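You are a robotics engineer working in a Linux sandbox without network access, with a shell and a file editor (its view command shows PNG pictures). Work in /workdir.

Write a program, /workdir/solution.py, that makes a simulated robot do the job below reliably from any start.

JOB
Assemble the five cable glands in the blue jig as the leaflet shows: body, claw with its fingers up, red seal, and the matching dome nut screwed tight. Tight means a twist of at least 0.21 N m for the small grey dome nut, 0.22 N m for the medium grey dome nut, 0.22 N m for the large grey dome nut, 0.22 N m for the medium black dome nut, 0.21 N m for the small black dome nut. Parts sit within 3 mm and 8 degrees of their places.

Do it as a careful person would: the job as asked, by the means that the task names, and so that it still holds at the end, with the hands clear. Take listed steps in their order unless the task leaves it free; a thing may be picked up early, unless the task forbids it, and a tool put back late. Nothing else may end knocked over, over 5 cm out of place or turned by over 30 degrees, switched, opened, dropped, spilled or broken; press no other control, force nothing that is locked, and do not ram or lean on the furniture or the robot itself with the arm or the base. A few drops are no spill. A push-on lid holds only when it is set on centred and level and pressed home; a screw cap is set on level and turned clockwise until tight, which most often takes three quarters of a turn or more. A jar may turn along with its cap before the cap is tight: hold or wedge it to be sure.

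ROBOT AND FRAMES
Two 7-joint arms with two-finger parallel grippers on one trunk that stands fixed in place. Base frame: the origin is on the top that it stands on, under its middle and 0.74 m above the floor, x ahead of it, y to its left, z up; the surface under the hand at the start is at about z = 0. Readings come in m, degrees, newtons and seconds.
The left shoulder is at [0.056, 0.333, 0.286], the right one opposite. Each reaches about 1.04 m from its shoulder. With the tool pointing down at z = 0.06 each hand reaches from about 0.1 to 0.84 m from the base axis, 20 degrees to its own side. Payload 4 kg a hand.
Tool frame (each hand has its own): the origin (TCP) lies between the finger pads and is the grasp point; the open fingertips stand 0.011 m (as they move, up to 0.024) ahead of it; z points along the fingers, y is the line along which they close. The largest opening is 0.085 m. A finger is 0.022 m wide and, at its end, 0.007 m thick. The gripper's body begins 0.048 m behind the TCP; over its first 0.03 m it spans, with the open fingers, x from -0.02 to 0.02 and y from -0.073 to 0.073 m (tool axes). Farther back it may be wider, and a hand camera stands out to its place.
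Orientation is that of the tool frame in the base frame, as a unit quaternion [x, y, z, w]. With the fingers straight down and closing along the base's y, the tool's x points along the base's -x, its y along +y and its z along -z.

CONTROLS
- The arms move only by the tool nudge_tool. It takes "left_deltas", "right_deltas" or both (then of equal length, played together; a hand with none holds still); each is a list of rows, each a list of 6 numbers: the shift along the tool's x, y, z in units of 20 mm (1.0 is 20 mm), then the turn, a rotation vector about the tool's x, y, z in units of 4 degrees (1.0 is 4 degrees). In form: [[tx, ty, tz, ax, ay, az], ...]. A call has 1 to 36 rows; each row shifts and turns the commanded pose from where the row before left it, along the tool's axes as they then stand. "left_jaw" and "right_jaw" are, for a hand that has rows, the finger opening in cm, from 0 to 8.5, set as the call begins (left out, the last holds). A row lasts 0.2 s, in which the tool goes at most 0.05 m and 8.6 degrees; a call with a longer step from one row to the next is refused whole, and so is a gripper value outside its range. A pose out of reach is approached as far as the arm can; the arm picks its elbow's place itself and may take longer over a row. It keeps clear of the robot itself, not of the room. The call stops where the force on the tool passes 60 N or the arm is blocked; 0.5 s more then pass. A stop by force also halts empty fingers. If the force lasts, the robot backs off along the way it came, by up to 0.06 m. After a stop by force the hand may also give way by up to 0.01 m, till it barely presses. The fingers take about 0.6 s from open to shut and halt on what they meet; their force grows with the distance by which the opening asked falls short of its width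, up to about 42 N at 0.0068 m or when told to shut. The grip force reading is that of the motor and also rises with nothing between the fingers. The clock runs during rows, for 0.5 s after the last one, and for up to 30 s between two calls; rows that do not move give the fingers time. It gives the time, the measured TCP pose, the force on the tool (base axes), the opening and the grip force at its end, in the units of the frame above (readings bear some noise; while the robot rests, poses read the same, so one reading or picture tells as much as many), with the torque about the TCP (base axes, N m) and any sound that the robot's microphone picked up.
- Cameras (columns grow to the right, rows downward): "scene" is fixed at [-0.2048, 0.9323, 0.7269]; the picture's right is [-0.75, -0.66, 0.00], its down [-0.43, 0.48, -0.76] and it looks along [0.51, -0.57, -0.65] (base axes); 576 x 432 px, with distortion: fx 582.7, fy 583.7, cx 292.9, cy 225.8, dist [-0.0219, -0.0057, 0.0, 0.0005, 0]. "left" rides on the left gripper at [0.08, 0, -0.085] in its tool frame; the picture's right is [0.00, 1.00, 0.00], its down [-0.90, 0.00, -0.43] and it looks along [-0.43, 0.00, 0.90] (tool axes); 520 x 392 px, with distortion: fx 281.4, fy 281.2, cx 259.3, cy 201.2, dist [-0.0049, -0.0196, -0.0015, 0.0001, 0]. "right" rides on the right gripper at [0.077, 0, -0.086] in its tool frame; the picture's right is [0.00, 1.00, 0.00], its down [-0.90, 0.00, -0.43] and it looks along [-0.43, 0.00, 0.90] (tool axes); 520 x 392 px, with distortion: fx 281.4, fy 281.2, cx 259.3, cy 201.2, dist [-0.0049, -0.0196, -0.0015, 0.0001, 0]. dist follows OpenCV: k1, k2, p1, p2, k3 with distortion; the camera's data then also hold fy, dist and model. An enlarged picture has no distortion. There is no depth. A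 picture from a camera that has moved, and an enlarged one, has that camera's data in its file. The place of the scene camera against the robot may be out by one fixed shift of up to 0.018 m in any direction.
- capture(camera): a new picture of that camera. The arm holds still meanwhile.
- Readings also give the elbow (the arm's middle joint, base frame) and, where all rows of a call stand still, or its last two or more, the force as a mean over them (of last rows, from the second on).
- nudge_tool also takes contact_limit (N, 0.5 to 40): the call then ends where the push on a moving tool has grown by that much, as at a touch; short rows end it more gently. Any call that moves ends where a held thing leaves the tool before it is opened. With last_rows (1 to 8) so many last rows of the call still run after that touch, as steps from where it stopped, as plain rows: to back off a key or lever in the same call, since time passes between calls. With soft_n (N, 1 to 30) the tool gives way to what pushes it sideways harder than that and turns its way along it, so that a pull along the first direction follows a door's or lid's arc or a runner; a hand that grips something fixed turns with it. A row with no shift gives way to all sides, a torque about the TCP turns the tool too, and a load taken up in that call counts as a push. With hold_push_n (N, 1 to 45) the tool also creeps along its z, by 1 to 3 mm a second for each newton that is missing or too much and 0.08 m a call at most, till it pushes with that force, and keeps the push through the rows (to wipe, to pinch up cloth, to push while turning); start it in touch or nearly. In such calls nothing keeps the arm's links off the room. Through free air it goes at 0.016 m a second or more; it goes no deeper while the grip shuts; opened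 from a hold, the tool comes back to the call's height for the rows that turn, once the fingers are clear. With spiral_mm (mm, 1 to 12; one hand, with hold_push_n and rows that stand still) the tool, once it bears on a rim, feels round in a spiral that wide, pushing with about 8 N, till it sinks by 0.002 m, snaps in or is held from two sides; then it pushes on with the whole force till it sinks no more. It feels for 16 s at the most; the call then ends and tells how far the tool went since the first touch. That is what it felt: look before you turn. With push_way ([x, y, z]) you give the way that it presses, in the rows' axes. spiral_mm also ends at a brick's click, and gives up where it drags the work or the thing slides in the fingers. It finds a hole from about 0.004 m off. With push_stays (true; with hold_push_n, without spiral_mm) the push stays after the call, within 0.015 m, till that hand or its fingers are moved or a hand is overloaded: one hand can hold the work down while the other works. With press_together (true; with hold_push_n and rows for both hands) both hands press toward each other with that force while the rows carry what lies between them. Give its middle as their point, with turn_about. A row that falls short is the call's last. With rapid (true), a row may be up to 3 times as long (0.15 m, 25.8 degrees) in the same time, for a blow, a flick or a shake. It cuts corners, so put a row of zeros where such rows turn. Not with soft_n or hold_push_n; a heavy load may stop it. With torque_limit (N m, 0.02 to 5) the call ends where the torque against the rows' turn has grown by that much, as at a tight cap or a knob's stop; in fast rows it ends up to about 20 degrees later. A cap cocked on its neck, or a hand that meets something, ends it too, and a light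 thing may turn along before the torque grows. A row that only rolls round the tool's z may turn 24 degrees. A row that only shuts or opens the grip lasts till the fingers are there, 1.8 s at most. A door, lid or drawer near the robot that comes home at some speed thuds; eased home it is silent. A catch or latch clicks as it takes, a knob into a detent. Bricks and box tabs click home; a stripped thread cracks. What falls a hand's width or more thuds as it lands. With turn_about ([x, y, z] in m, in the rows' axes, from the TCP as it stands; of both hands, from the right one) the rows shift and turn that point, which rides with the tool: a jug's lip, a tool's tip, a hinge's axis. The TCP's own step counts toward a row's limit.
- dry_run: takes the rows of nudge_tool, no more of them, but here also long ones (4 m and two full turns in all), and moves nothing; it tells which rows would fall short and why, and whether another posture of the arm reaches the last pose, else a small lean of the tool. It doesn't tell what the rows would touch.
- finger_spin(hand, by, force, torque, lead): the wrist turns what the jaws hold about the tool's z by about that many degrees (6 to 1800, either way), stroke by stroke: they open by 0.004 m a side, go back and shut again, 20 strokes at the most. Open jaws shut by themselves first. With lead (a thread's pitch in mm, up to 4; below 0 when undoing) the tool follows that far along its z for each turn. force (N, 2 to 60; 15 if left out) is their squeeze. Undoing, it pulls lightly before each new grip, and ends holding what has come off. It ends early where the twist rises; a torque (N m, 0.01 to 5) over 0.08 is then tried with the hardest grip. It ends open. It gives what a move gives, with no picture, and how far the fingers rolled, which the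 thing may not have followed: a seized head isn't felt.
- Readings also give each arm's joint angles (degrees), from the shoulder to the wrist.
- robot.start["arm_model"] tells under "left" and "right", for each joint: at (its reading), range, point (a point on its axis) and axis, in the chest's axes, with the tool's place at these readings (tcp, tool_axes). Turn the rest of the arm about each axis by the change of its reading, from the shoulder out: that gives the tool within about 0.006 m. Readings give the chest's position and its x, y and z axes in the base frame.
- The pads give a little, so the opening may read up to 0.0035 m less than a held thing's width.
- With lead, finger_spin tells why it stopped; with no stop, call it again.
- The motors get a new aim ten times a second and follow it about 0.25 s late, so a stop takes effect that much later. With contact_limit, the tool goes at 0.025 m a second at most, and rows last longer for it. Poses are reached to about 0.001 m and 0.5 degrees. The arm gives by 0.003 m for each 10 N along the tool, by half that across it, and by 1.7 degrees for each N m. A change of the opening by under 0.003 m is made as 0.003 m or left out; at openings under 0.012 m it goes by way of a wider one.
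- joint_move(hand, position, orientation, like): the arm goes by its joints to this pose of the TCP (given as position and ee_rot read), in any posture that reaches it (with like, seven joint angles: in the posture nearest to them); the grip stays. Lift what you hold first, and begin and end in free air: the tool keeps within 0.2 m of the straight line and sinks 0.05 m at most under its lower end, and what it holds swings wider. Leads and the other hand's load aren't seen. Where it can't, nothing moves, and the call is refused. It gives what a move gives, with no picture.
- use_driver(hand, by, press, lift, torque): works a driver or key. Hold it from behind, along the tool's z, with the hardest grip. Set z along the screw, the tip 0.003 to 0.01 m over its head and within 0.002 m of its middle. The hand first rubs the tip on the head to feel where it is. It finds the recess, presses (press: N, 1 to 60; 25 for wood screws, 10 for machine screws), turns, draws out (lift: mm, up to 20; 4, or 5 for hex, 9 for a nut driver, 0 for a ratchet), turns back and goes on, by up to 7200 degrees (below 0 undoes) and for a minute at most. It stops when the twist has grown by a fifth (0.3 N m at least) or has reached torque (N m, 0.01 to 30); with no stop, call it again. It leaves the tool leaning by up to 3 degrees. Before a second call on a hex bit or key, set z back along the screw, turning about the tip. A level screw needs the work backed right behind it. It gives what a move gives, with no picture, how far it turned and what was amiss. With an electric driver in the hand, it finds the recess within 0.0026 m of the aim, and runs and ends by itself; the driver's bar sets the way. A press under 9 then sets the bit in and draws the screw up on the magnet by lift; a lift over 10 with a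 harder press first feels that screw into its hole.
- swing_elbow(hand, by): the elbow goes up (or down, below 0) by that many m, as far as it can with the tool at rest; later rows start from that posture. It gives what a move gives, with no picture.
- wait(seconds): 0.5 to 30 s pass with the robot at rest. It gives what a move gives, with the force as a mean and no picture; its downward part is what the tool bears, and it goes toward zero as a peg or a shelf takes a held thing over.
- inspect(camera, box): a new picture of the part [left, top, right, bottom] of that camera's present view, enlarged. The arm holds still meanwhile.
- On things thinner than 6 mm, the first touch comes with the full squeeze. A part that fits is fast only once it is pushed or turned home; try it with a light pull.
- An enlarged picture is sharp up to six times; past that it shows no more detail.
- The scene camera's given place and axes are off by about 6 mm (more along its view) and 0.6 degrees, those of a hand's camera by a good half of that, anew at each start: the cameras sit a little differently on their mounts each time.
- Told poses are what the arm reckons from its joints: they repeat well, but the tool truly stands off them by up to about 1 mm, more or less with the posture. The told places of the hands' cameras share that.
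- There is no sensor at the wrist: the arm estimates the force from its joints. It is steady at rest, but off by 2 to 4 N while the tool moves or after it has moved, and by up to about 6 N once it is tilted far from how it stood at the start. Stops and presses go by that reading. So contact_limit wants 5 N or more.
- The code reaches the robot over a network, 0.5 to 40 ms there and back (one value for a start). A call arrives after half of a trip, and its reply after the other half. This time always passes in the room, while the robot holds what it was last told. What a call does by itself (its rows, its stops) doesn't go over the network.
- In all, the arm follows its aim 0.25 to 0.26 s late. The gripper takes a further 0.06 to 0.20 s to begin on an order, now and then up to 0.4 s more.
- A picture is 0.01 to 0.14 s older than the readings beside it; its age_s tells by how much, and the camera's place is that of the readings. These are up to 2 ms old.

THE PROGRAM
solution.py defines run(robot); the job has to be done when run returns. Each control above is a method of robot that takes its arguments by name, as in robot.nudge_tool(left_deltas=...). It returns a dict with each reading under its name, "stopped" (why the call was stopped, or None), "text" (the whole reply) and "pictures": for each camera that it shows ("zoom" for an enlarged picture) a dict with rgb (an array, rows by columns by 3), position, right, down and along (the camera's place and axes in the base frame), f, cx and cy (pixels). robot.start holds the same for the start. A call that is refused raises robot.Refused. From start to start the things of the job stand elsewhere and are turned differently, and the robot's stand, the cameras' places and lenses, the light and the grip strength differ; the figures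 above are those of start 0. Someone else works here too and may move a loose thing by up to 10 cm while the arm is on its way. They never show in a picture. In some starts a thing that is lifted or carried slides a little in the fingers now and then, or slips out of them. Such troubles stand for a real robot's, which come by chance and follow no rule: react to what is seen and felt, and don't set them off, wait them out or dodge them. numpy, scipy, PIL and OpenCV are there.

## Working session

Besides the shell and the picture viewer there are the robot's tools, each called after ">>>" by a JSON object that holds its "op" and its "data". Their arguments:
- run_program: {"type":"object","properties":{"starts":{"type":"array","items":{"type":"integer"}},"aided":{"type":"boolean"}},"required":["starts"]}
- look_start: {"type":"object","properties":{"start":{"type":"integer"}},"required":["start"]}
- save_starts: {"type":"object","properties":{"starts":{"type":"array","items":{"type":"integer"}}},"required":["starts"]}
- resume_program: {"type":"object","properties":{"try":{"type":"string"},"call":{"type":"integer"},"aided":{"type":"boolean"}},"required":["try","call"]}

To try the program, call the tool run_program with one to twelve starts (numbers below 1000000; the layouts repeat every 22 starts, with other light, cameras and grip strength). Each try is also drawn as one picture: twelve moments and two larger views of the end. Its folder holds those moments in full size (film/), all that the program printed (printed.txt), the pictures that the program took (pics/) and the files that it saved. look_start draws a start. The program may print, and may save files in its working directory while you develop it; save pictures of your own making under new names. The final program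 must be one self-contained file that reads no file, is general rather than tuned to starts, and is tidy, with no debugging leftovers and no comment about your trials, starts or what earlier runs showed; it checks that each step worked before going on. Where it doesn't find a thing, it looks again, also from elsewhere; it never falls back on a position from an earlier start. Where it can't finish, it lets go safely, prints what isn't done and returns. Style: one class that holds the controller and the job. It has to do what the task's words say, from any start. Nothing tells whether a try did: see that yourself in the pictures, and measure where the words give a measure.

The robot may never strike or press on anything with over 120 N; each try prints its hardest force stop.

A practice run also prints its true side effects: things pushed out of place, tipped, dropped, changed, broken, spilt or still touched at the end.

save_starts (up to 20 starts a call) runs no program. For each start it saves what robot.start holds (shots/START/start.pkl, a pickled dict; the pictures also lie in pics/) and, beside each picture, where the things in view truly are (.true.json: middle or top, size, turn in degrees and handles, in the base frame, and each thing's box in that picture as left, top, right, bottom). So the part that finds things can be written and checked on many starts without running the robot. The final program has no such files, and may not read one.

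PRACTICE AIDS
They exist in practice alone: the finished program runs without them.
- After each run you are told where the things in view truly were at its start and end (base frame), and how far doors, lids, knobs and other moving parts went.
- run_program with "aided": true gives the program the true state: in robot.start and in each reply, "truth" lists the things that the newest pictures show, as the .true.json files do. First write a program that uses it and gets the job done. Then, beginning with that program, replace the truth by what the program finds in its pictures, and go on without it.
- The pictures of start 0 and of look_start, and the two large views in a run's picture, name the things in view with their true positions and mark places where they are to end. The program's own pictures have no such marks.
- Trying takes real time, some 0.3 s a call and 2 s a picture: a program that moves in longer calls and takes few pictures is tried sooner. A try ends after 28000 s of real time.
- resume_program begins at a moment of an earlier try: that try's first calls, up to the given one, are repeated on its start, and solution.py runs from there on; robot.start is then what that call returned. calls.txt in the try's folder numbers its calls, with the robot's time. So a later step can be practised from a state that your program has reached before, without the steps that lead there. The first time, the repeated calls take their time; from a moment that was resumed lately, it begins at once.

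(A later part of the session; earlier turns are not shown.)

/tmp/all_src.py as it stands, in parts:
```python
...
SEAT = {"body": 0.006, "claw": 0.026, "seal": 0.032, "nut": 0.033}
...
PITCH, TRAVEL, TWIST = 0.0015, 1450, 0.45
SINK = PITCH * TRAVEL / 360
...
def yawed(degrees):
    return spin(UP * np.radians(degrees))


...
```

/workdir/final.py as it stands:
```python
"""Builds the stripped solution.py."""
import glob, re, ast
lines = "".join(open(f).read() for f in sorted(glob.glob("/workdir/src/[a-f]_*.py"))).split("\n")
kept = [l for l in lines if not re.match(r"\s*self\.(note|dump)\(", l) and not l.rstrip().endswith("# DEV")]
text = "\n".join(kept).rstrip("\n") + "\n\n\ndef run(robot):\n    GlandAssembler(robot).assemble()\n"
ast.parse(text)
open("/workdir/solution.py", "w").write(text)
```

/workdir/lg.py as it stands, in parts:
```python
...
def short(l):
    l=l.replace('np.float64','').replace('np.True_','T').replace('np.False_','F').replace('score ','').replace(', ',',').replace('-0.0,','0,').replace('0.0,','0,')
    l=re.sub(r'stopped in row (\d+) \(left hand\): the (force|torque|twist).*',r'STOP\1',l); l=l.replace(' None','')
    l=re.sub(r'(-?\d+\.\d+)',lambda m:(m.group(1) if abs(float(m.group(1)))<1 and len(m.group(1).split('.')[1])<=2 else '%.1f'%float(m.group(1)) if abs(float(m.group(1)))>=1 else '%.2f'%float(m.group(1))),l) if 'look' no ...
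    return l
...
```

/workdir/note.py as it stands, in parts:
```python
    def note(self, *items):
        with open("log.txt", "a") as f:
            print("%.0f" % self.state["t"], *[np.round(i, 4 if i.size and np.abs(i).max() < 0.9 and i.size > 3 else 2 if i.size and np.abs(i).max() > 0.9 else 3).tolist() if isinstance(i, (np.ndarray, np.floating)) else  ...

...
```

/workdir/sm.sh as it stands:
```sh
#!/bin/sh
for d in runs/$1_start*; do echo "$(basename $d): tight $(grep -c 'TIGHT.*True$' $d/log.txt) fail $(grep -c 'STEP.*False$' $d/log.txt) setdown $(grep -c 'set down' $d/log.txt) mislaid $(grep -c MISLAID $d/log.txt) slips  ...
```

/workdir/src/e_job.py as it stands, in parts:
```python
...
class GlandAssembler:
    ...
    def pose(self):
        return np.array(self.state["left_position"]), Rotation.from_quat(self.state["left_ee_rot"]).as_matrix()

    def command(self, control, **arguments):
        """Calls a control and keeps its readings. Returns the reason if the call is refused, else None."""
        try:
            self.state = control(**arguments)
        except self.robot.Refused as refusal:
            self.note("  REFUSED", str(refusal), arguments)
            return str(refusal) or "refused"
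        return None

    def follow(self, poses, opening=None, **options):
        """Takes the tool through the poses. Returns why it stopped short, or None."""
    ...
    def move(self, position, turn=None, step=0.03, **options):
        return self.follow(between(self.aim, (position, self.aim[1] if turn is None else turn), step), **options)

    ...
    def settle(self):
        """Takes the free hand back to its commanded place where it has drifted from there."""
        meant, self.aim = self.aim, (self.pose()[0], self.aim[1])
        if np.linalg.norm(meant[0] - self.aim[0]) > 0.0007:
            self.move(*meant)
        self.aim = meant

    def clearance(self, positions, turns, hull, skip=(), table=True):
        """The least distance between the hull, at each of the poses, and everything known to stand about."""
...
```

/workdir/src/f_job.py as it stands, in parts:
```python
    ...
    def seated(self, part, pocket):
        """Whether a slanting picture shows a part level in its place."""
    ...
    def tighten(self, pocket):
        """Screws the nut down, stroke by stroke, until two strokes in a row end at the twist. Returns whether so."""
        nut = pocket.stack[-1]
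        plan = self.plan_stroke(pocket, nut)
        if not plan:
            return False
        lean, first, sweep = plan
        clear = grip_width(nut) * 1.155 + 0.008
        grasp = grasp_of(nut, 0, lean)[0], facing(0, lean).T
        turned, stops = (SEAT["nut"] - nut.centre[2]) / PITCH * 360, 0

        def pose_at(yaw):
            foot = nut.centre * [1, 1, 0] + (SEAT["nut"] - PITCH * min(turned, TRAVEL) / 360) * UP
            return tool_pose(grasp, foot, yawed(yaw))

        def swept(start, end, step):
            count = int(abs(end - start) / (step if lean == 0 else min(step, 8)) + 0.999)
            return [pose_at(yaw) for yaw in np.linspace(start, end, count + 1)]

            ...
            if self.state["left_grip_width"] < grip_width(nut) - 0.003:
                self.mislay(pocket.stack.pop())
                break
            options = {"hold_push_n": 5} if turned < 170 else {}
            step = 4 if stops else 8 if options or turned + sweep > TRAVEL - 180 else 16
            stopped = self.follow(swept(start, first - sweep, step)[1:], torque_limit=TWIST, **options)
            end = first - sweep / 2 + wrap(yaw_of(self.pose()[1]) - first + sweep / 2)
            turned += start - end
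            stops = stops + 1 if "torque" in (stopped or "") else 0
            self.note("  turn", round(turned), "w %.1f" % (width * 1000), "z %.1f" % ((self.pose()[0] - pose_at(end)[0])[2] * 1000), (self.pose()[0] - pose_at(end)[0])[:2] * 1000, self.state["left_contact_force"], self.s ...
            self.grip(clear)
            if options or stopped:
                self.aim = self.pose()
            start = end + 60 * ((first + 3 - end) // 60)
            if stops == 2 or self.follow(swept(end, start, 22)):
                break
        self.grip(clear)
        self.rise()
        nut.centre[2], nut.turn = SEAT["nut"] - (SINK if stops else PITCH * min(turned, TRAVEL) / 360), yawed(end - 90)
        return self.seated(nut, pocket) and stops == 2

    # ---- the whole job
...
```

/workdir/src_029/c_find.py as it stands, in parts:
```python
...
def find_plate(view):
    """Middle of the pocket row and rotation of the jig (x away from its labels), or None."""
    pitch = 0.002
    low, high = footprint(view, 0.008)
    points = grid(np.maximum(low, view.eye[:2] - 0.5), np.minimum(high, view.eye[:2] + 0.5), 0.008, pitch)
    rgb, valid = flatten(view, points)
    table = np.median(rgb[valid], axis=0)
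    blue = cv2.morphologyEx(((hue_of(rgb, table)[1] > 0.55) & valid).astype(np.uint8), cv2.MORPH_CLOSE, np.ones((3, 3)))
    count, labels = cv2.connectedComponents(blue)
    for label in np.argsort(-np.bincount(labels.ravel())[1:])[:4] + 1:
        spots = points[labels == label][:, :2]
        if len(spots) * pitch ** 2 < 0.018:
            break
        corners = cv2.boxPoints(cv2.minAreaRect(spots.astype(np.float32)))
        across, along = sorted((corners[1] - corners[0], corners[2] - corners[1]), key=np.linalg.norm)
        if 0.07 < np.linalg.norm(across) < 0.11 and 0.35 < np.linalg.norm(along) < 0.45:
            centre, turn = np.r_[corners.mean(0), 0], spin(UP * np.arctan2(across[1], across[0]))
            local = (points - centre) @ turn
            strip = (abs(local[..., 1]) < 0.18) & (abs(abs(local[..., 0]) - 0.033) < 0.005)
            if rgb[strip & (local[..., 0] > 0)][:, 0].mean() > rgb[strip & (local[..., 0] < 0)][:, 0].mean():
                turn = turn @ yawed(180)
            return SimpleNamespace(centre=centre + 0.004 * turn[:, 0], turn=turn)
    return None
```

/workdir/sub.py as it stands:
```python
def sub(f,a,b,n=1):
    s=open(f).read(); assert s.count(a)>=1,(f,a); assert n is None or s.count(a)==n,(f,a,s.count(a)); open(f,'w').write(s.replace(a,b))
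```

```bash
cd /workdir && cat > ed.py <<'EOF'
from sub import sub
F='src/f_job.py'
sub(F,'''"""Screws the nut down, stroke by stroke, until two strokes in a row end at the twist. Returns whether so."""''','''"""Screws the nut down, stroke by stroke, until the twist ends a stroke and at once the next. Returns whether so."""''')
sub(F,'''        turned, stops = (SEAT["nut"] - nut.centre[2]) / PITCH * 360, 0
''','''        turned, stops, tight = (SEAT["nut"] - nut.centre[2]) / PITCH * 360, 0, False
''')
sub(F,'''            stops = stops + 1 if "torque" in (stopped or "") else 0
''','''            stops = stops + 1 if "torque" in (stopped or "") else 0
            tight = stops > 1 and start - end < 25 and turned > TRAVEL / 2
''')
sub(F,'''            if stops == 2 or self.follow(swept(end, start, 22)):
''','''            if tight or stops > 3 or self.follow(swept(end, start, 22)):
''')
sub(F,'''(SINK if stops else PITCH * min(turned, TRAVEL) / 360), yawed(end - 90)
        return self.seated(nut, pocket) and stops == 2
''','''SINK * (1 if tight else min(turned / TRAVEL, 1)), yawed(end - 90)
        return self.seated(nut, pocket) and tight
''')
sub('src/e_job.py','''            return str(refusal) or "refused"
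        return None
''','''            return str(refusal) or "refused"
        self.note("  STOP", self.state["stopped"], self.state["left_contact_force"], self.pose()[0]) if self.state["stopped"] and "torque" not in self.state["stopped"] and "as much as" not in self.state["stopped"] else None
        return None
''')
sub('src/e_job.py','''            self.move(*meant)
''','''            self.note("  settle", (self.aim[0] - meant[0]) * 1000)
            self.move(*meant)
''')
EOF
python3 ed.py && sed -n '/def tighten/,/# ---- the whole job/p' src/f_job.py && ./build.sh && (python3 mock.py 1 & python3 mock.py 3; wait)
```

```text
    def tighten(self, pocket):
        """Screws the nut down, stroke by stroke, until the twist ends a stroke and at once the next. Returns whether so."""
        nut = pocket.stack[-1]
        plan = self.plan_stroke(pocket, nut)
        if not plan:
            return False
        lean, first, sweep = plan
        clear = grip_width(nut) * 1.155 + 0.008
        grasp = grasp_of(nut, 0, lean)[0], facing(0, lean).T
        turned, stops, tight = (SEAT["nut"] - nut.centre[2]) / PITCH * 360, 0, False

        def pose_at(yaw):
            foot = nut.centre * [1, 1, 0] + (SEAT["nut"] - PITCH * min(turned, TRAVEL) / 360) * UP
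            return tool_pose(grasp, foot, yawed(yaw))

        def swept(start, end, step):
            count = int(abs(end - start) / (step if lean == 0 else min(step, 8)) + 0.999)
            return [pose_at(yaw) for yaw in np.linspace(start, end, count + 1)]

        position, turn = pose_at(first)
        self.grip(clear)
        if self.fly(position + HOVER * UP, turn) or self.lower(position, 0.025) > 0.003:
            self.rise()
            return False
        start = end = first
        for _ in range(2 * TRAVEL // sweep):
            self.settle()
            self.grip(grip_width(nut) - SQUEEZE["nut"])
            width = self.state["left_grip_width"] - grip_width(nut)  # DEV
            if self.state["left_grip_width"] < grip_width(nut) - 0.003:
                self.mislay(pocket.stack.pop())
                break
            options = {"hold_push_n": 5} if turned < 170 else {}
            step = 4 if stops else 8 if options or turned + sweep > TRAVEL - 180 else 16
            stopped = self.follow(swept(start, first - sweep, step)[1:], torque_limit=TWIST, **options)
            end = first - sweep / 2 + wrap(yaw_of(self.pose()[1]) - first + sweep / 2)
            turned += start - end
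            stops = stops + 1 if "torque" in (stopped or "") else 0
            tight = stops > 1 and start - end < 25 and turned > TRAVEL / 2
            self.note("  turn", round(turned), "w %.1f" % (width * 1000), "z %.1f" % ((self.pose()[0] - pose_at(end)[0])[2] * 1000), (self.pose()[0] - pose_at(end)[0])[:2] * 1000, self.state["left_contact_force"], self.state["left_ft_torque"][2], stopped and stopped[:40])
            self.grip(clear)
            if options or stopped:
                self.aim = self.pose()
            start = end + 60 * ((first + 3 - end) // 60)
            if tight or stops > 3 or self.follow(swept(end, start, 22)):
                break
        self.grip(clear)
        self.rise()
        nut.centre[2], nut.turn = SEAT["nut"] - SINK * (1 if tight else min(turned / TRAVEL, 1)), yawed(end - 90)
        return self.seated(nut, pocket) and tight

    # ---- the whole job
All five glands are assembled and tight.
3 placed 20 tight 5 t 1078 calls 545 pics 198 staged 3 cpu 8 []
All five glands are assembled and tight.
1 placed 20 tight 5 t 1059 calls 537 pics 193 staged 2 cpu 8 []
```

```bash
cd /workdir && cat > ed.py <<'EOF'
from sub import sub
sub('src/e_job.py','''        meant, self.aim = self.aim, (self.pose()[0], self.aim[1])
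        if np.linalg.norm(meant[0] - self.aim[0]) > 0.0007:
            self.note("  settle", (self.aim[0] - meant[0]) * 1000)
            self.move(*meant)
        self.aim = meant
''','''        meant, actual = self.aim, self.pose()[0]
        if np.linalg.norm(actual - meant[0]) > 0.0007:
            self.note("  settle", (actual - meant[0]) * 1000)
            self.aim = actual, meant[1]
            self.move(*meant)
''')
EOF
python3 ed.py && ./build.sh && rm -rf src_030 && cp -r src src_030 && python3 mock.py 1
```

```text
All five glands are assembled and tight.
1 placed 20 tight 5 t 1059 calls 537 pics 193 staged 2 cpu 8 []
```

>>> {"op": "run_program", "data": {"starts": [50,51,53,57], "aided": true}}

```text
start 50: the program ran to its end; ended at 1254 s after 780 calls; force stops 0; side effects: none; picture: runs/030_start50/film.png
truly, at the start (base frame, m): small grey gland body middle [0.397, 0.556, 0.015], turned -28.0 degrees; small claw middle [0.082, 0.555, 0.009], turned 76.0 degrees; small seal middle [0.209, 0.253, 0.008], turned -178.0 degrees; medium grey gland body middle [0.311, 0.687, 0.015], turned 109.0 degrees; medium claw middle [0.107, 0.198, 0.009], turned -115.0 degrees; medium seal middle [0.152, 0.392, 0.008], turned -59.0 degrees; large grey gland body middle [0.402, 0.243, 0.015], turned -158.0 degrees; large claw middle [0.117, 0.498, 0.009], turned 132.0 degrees; large seal middle [0.024, 0.198, 0.008], turned -38.0 degrees; medium black gland body middle [0.113, 0.691, 0.015], turned 110.0 degrees; medium claw middle [0.182, 0.623, 0.009], turned -22.0 degrees; medium seal middle [0.207, 0.697, 0.008], turned 123.0 degrees; small black gland body middle [0.245, 0.202, 0.015], turned -107.0 degrees; small seal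 middle [0.471, 0.336, 0.008], turned 167.0 degrees; small grey dome nut middle [0.209, 0.503, 0.012], turned -46.0 degrees; medium grey dome nut middle [0.414, 0.338, 0.012], turned 72.0 degrees
truly, at the end (base frame, m): small grey gland body middle [0.292, 0.599, 0.021], turned -33.0 degrees; small seal middle [0.292, 0.292, 0.04], turned -171.0 degrees; medium grey gland body middle [0.292, 0.522, 0.021], turned 91.0 degrees; medium claw middle [0.292, 0.368, 0.035], turned -55.0 degrees; medium seal middle [0.293, 0.367, 0.04], turned -114.0 degrees; large grey gland body middle [0.292, 0.445, 0.021], turned -91.0 degrees; large claw middle [0.293, 0.444, 0.035], turned 85.0 degrees; large seal middle [0.294, 0.444, 0.04], turned 96.0 degrees; medium black gland body middle [0.292, 0.368, 0.021], turned 29.0 degrees; medium claw middle [0.293, 0.522, 0.035], turned -54.0 degrees; medium seal middle [0.293, 0.522, 0.04], turned 92.0 degrees; small black gland body middle [0.292, 0.291, 0.021], turned -32.0 degrees; small grey dome nut middle [0.292, 0.599, 0.04], turned -35.0 degrees; medium grey dome nut middle [0.292, 0.522, 0.04], turned 104.0 degrees; large grey dome nut middle [0.292, 0.445, 0.04], turned -146.0 degrees; medium black dome nut middle [0.292, 0.368, 0.04], turned 59.0 degrees
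All five glands are assembled and tight.

start 51: the program ran to its end; ended at 1183 s after 805 calls; force stops 0; side effects: none; picture: runs/030_start51/film.png
truly, at the start (base frame, m): small seal middle [0.367, 0.4, 0.008], turned 61.0 degrees; medium claw middle [0.157, 0.272, 0.009], turned -150.0 degrees; medium seal middle [0.381, 0.232, 0.008], turned 25.0 degrees; large grey gland body middle [0.443, 0.568, 0.015], turned 97.0 degrees; large claw middle [0.421, 0.481, 0.009], turned 111.0 degrees; large seal middle [0.229, 0.052, 0.008], turned -87.0 degrees; medium black gland body middle [0.434, 0.15, 0.015], turned 86.0 degrees; medium claw middle [0.232, 0.548, 0.009], turned -102.0 degrees; medium seal middle [0.217, 0.205, 0.008], turned -127.0 degrees; small black gland body middle [0.374, 0.315, 0.015], turned 92.0 degrees; small claw middle [0.361, 0.516, 0.009], turned -68.0 degrees; small seal middle [0.016, 0.209, 0.008], turned 136.0 degrees; small grey dome nut middle [0.442, 0.41, 0.012], turned 159.0 degrees; medium grey dome nut middle [0.202, 0.126, 0.012], turned -132.0 degrees; large grey dome nut middle [0.2, 0.359, 0.012], turned 95.0 degrees; medium black dome nut middle [0.199, 0.464, 0.012], turned -160.0 degrees
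truly, at the end (base frame, m): small grey gland body middle [0.292, 0.449, 0.021], turned -31.0 degrees; small claw middle [0.292, 0.141, 0.035], turned 148.0 degrees; small seal middle [0.293, 0.448, 0.04], turned 55.0 degrees; medium grey gland body middle [0.292, 0.372, 0.021], turned -30.0 degrees; medium claw middle [0.291, 0.218, 0.035], turned -126.0 degrees; medium seal middle [0.291, 0.218, 0.04], turned -3.0 degrees; large grey gland body middle [0.292, 0.295, 0.021], turned 30.0 degrees; large claw middle [0.292, 0.295, 0.035], turned 75.0 degrees; large seal middle [0.293, 0.295, 0.04], turned -48.0 degrees; medium black gland body middle [0.292, 0.218, 0.021], turned 91.0 degrees; medium claw middle [0.292, 0.372, 0.035], turned -155.0 degrees; medium seal middle [0.292, 0.372, 0.04], turned -92.0 degrees; small black gland body middle [0.292, 0.141, 0.021], turned 28.0 degrees; small seal middle [0.292, 0.142, 0.04], turned -121.0 degrees; small grey dome nut middle [0.292, 0.449, 0.04], turned 135.0 degrees; medium grey dome nut middle [0.292, 0.372, 0.04], turned -108.0 degrees
All five glands are assembled and tight.

start 53: the program ran to its end; ended at 1139 s after 772 calls; force stops 0; side effects: none; picture: runs/030_start53/film.png
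truly, at the start (base frame, m): small grey gland body middle [0.37, 0.178, 0.015], turned -10.0 degrees; small claw middle [0.264, 0.693, 0.009], turned 143.0 degrees; small seal middle [0.144, 0.57, 0.008], turned 103.0 degrees; medium grey gland body middle [0.434, 0.551, 0.015], turned -133.0 degrees; medium claw middle [0.166, 0.467, 0.009], turned 176.0 degrees; large grey gland body middle [0.388, 0.395, 0.015], turned -65.0 degrees; large claw middle [0.211, 0.639, 0.009], turned -89.0 degrees; large seal middle [0.052, 0.12, 0.008], turned -120.0 degrees; medium black gland body middle [0.32, 0.635, 0.015], turned -108.0 degrees; medium claw middle [0.404, 0.646, 0.009], turned 86.0 degrees; medium seal middle [0.187, 0.405, 0.008], turned -91.0 degrees; small black gland body middle [0.438, 0.475, 0.015], turned 97.0 degrees; small claw middle [0.218, 0.518, 0.009], turned -73.0 degrees; small seal middle [0.158, 0.308, 0.008], turned -36.0 degrees; small grey dome nut middle [0.485, 0.644, 0.012], turned 179.0 degrees; medium grey dome nut middle [0.356, 0.481, 0.012], turned -12.0 degrees
truly, at the end (base frame, m): small grey gland body middle [0.292, 0.549, 0.021], turned 28.0 degrees; small claw middle [0.292, 0.549, 0.035], turned 105.0 degrees; small seal middle [0.291, 0.548, 0.04], turned 57.0 degrees; medium grey gland body middle [0.292, 0.472, 0.021], turned -152.0 degrees; medium claw middle [0.292, 0.472, 0.035], turned 155.0 degrees; medium seal middle [0.292, 0.318, 0.04], turned 103.0 degrees; large grey gland body middle [0.292, 0.395, 0.021], turned -90.0 degrees; large claw middle [0.293, 0.395, 0.035], turned -135.0 degrees; large seal middle [0.292, 0.395, 0.04], turned -76.0 degrees; medium black gland body middle [0.292, 0.318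, 0.021], turned -152.0 degrees; medium seal middle [0.291, 0.471, 0.04], turned -101.0 degrees; small black gland body middle [0.292, 0.241, 0.021], turned 28.0 degrees; small claw middle [0.292, 0.241, 0.035], turned -131.0 degrees; small seal middle [0.292, 0.242, 0.04], turned 173.0 degrees; small grey dome nut middle [0.292, 0.549, 0.04], turned 86.0 degrees; medium grey dome nut middle [0.292, 0.472, 0.04], turned -34.0 degrees
All five glands are assembled and tight.

start 57: the program ran to its end; ended at 1228 s after 817 calls; force stops 0; side effects: none; picture: runs/030_start57/film.png
truly, at the start (base frame, m): small grey gland body middle [0.311, 0.233, 0.015], turned -30.0 degrees; small claw middle [0.208, 0.682, 0.009], turned -83.0 degrees; medium grey gland body middle [0.297, 0.665, 0.015], turned 3.0 degrees; medium claw middle [0.374, 0.686, 0.009], turned -173.0 degrees; medium seal middle [0.09, 0.539, 0.008], turned -37.0 degrees; large grey gland body middle [0.333, 0.433, 0.015], turned -89.0 degrees; large claw middle [0.035, 0.711, 0.009], turned -87.0 degrees; large seal middle [0.184, 0.239, 0.008], turned 33.0 degrees; medium black gland body middle [0.334, 0.529, 0.015], turned -91.0 degrees; medium claw middle [0.12, 0.625, 0.009], turned -71.0 degrees; medium seal middle [0.085, 0.407, 0.008], turned 173.0 degrees; small black gland body middle [0.374, 0.24, 0.015], turned -94.0 degrees; small claw middle [-0.013, 0.44, 0.009], turned 79.0 degrees; small seal middle [0.096, 0.13, 0.008], turned 46.0 degrees; small grey dome nut middle [0.341, 0.595, 0.012], turned 101.0 degrees; medium grey dome nut middle [0.397, 0.347, 0.012], turned 127.0 degrees
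truly, at the end (base frame, m): small grey gland body middle [0.242, 0.599, 0.021], turned 28.0 degrees; small seal middle [0.241, 0.292, 0.04], turned 90.0 degrees; medium grey gland body middle [0.242, 0.522, 0.021], turned -31.0 degrees; medium claw middle [0.242, 0.522, 0.035], turned 177.0 degrees; medium seal middle [0.241, 0.521, 0.04], turned -78.0 degrees; large grey gland body middle [0.242, 0.445, 0.021], turned -91.0 degrees; large seal middle [0.241, 0.445, 0.04], turned 99.0 degrees; medium black gland body middle [0.242, 0.368, 0.021], turned -91.0 degrees; small black gland body middle [0.242, 0.291, 0.021], turned -92.0 degrees; small claw middle [0.242, 0.598, 0.035], turned 2.0 degrees; small seal middle [0.241, 0.598, 0.04], turned 171.0 degrees; small grey dome nut middle [0.242, 0.599, 0.04], turned 41.0 degrees; medium grey dome nut middle [0.242, 0.522, 0.04], turned 163.0 degrees; large grey dome nut middle [0.242, 0.445, 0.04], turned 32.0 degrees; medium black dome nut middle [0.242, 0.368, 0.04], turned -45.0 degrees; small black dome nut middle [0.242, 0.291, 0.04], turned -139.0 degrees
All five glands are assembled and tight.
```

```bash
cd /workdir; ./sm.sh 030; grep -h -E "STOP|REFUSED|CRASH" runs/030_*/log.txt | cut -c1-220; grep -E "stroke|turn |TIGHT|settle" runs/030_start50/log.txt | sed 's/np.float64//g' | cut -c1-120 | awk '/stroke/{n++} n==3||n==2' ; n=$(grep -n -m1 MISLAID runs/030_start53/log.txt | cut -d: -f1); [ -n "$n" ] && sed -n "$((n-5)),$((n+32))p" runs/030_start53/log.txt | sed 's/np.float64//g' | cut -c1-200
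```

```text
030_start50: tight 5 fail 3 setdown 2 mislaid 1 slips 0 rescue 0 t 1252
030_start51: tight 5 fail 5 setdown 4 mislaid 1 slips 0 rescue 0 t 1181
030_start53: tight 5 fail 4 setdown 4 mislaid 0 slips 0 rescue 0 t 1137
030_start57: tight 5 fail 4 setdown 3 mislaid 1 slips 0 rescue 0 t 1226
660   stroke ((2.1352342138738267), 0, (105.06415873885544), 180)
668   settle [0.614, 0.282, -0.571]
676   turn 180 w 0.0 z -0.1 [-0.69, 2.18] [-1.4, 5.1, 4.0] 0.07 None
680   settle [-0.19, -2.02, -1.52]
686   turn 360 w 0.0 z 0.7 [-0.69, 2.18] [-1.8, 5.7, -0.3] 0.1 None
690   settle [-0.186, -0.818, -0.371]
696   turn 541 w 0.0 z 0.5 [-0.49, 1.28] [-3.9, 1.2, 0.0] 0.13 None
704   turn 720 w 0.0 z 1.0 [-0.59, 1.78] [-3.5, 1.2, -1.1] 0.07 None
708   settle [0.714, 0.282, 0.429]
714   turn 900 w 0.0 z 0.6 [-0.39, 1.88] [-2.8, 2.8, 0.6] 0.02 None
723   turn 1080 w 0.0 z 0.1 [-0.49, 1.78] [-2.5, 3.1, -0.9] 0.08 None
727   settle [-1.09, -0.12, 0.03]
732   turn 1260 w 0.0 z -0.0 [-0.79, 1.78] [-4.7, 1.6, -0.5] 0.03 None
736   settle [0.314, 0.682, -0.22]
744   turn 1440 w 0.0 z 0.6 [-0.79, 2.68] [-3.6, 5.6, -1.2] 0.09 None
748   settle [0.41, -0.82, -1.07]
752   turn 1466 w 0.0 z 1.0 [-0.686, 0.282] [0.4, -0.5, 0.7] 0.15 stopped in row 5 (left hand): the torque
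754   settle [-0.686, 0.082, -0.13]
757   turn 1472 w 0.0 z -0.0 [-0.186, 0.182] [0.4, -0.4, -0.2] 0.08 stopped in row 4 (left hand): the torque
760 TIGHT 1 False True
782   stroke ((3.508339438501716), -12, (59.862995632120814), 120)
793   turn 120 w 0.0 z 0.1 [-0.41, 2.23] [-0.9, 6.0, 5.7] 0.13 None
798   settle [0.76, -2.53, -2.87]
806   turn 239 w 0.0 z 1.0 [-0.76, 1.7] [-0.4, 7.1, 6.2] 0.07 None
811   settle [2.5, -1.95, -1.17]
817   turn 361 w 0.0 z -0.1 [-0.18, 1.35] [-0.9, 6.3, -0.1] 0.05 None
822   settle [1.03, -1.11, -0.17]
828   turn 480 w 0.0 z 0.0 [-0.29, 1.34] [-2.3, 5.0, 0.0] 0.16 None
833   settle [0.639, -0.115, -0.368]
839   turn 600 w 0.0 z 0.5 [0.2, 0.94] [-2.1, 4.8, -0.4] -0.07 None
844   settle [0.545, 0.581, 0.532]
850   turn 721 w 0.0 z -0.3 [-0.28, 0.847] [-4.2, 6.1, -0.2] 0.02 None
855   settle [2.13, 0.09, -0.27]
862   turn 840 w 0.0 z 0.5 [-0.81, 1.63] [-2.7, 7.3, -0.1] -0.03 None
867   settle [0.355, -0.525, -0.669]
874   turn 960 w 0.0 z 0.4 [-0.21, 1.23] [-2.1, 3.6, 0.9] 0.08 None
879   settle [0.96, 0.27, 0.43]
885   turn 1080 w 0.0 z 0.6 [-0.22, 1.52] [-1.6, 3.4, 0.2] 0.23 None
890   settle [1.37, -0.53, -0.47]
896   turn 1200 w 0.0 z 0.5 [0.004, 0.737] [-2.4, 3.8, 1.0] 0.13 None
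901   settle [0.845, -0.319, 0.332]
907   turn 1320 w 0.0 z 0.4 [0.08, 1.23] [-3.4, 4.4, 1.4] 0.12 None
912   settle [0.867, 0.269, 0.53]
919   turn 1440 w 0.0 z -0.4 [-0.23, 1.42] [-3.1, 7.4, 1.2] 0.1 None
924   settle [0.98, -0.34, -0.37]
928   turn 1469 w 0.0 z 0.1 [0.193, 0.331] [-2.5, 1.1, 0.3] 0.1 stopped in row 5 (left hand): the torque
932   turn 1472 w 0.0 z 0.2 [-0.109, 0.713] [-0.6, 0.7, -0.1] 0.3 stopped in row 3 (left hand): the torque
935 TIGHT 1 True True
```

```bash
cd /workdir && python3 final.py && wc solution.py && (python3 -m pyflakes solution.py || echo nopyflakes) ; awk 'length>130' solution.py | wc -l; awk 'length>120' solution.py | wc -l; grep -n "#" solution.py | cut -c1-160; cat > lint.py <<'EOF'
import ast,sys,re
src=open('/workdir/solution.py').read(); T=ast.parse(src)
names=[n.id for n in ast.walk(T) if isinstance(n,ast.Name) and isinstance(n.ctx,ast.Load)]+[n.attr for n in ast.walk(T) if isinstance(n,ast.Attribute) and isinstance(n.ctx,ast.Load)]
for n in ast.walk(T):
    if isinstance(n,ast.FunctionDef):
        if n.name not in names and n.name not in('run','__init__'): print('unused def',n.name)
        st={x.id for x in ast.walk(n) if isinstance(x,ast.Name) and isinstance(x.ctx,ast.Store)}|{a.arg for a in n.args.args}
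        ld={x.id for x in ast.walk(n) if isinstance(x,ast.Name) and isinstance(x.ctx,ast.Load)}
        if st-ld-{'_','self'}: print('unused local',n.name,st-ld-{'_','self'})
for n in T.body:
    if isinstance(n,ast.Assign):
        for x in ast.walk(n.targets[0]):
            if isinstance(x,ast.Name) and x.id not in names: print('unused const',x.id)
    if isinstance(n,(ast.Import,ast.ImportFrom)):
        for a in n.names:
            if (a.asname or a.name) not in names: print('unused import',a.name)
for n in ast.walk(T):
    if isinstance(n,ast.Attribute) and isinstance(n.ctx,ast.Store) and n.attr not in names: print('unused attr',n.attr)
    if isinstance(n,ast.Call) and getattr(n.func,'id','')=='SimpleNamespace':
        for k in n.keywords:
            if k.arg and k.arg not in names: print('unused field',k.arg)
EOF
python3 lint.py
```

```text
 1750 11248 92559 solution.py
nopyflakes
12
46
15:# Part dimensions in m, for the small, medium and large size.
32:# The round in which a gland with so many parts is served. Open glands are sealed from large to small.
35:# Height of each part's foot in the jig (the nut's as it is set on), and the height at which it meets what takes it.
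39:# How a part is gripped: height of the fingertips over its foot, squeeze, and height over its seat where it is let go.
44:# The nut's thread: pitch in m, turn from set on to tight in degrees, and the twist in N m at which turning ends.
48:# The jig's pockets from the grey end on: size, whether the gland is black, offset along the row.
51:# The left arm.
63:# The boards that carry the leaflets.
67:# ---------------------------------------------------------------- geometry
248:# ---------------------------------------------------------------- pictures
412:# ---------------------------------------------------------------- finding parts
686:# ---------------------------------------------------------------- the arm
836:# ---------------------------------------------------------------- the job
851:    # ---- moving
961:    # ---- looking
1085:    # ---- finding the loose parts
1281:    # ---- planning grasps
1376:    # ---- picking and placing
1578:    # ---- screwing
1644:    # ---- the whole job
unused local find_plate {'count'}
python3.13: No module named pyflakes
```

```bash
cd /workdir && sed -i 's/    count, labels = cv2.connectedComponents(blue)/    labels = cv2.connectedComponents(blue)[1]/' src/c_find.py && ./build.sh && python3 mock.py 1
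```

```text
All five glands are assembled and tight.
1 placed 20 tight 5 t 1059 calls 537 pics 193 staged 2 cpu 8 []
```

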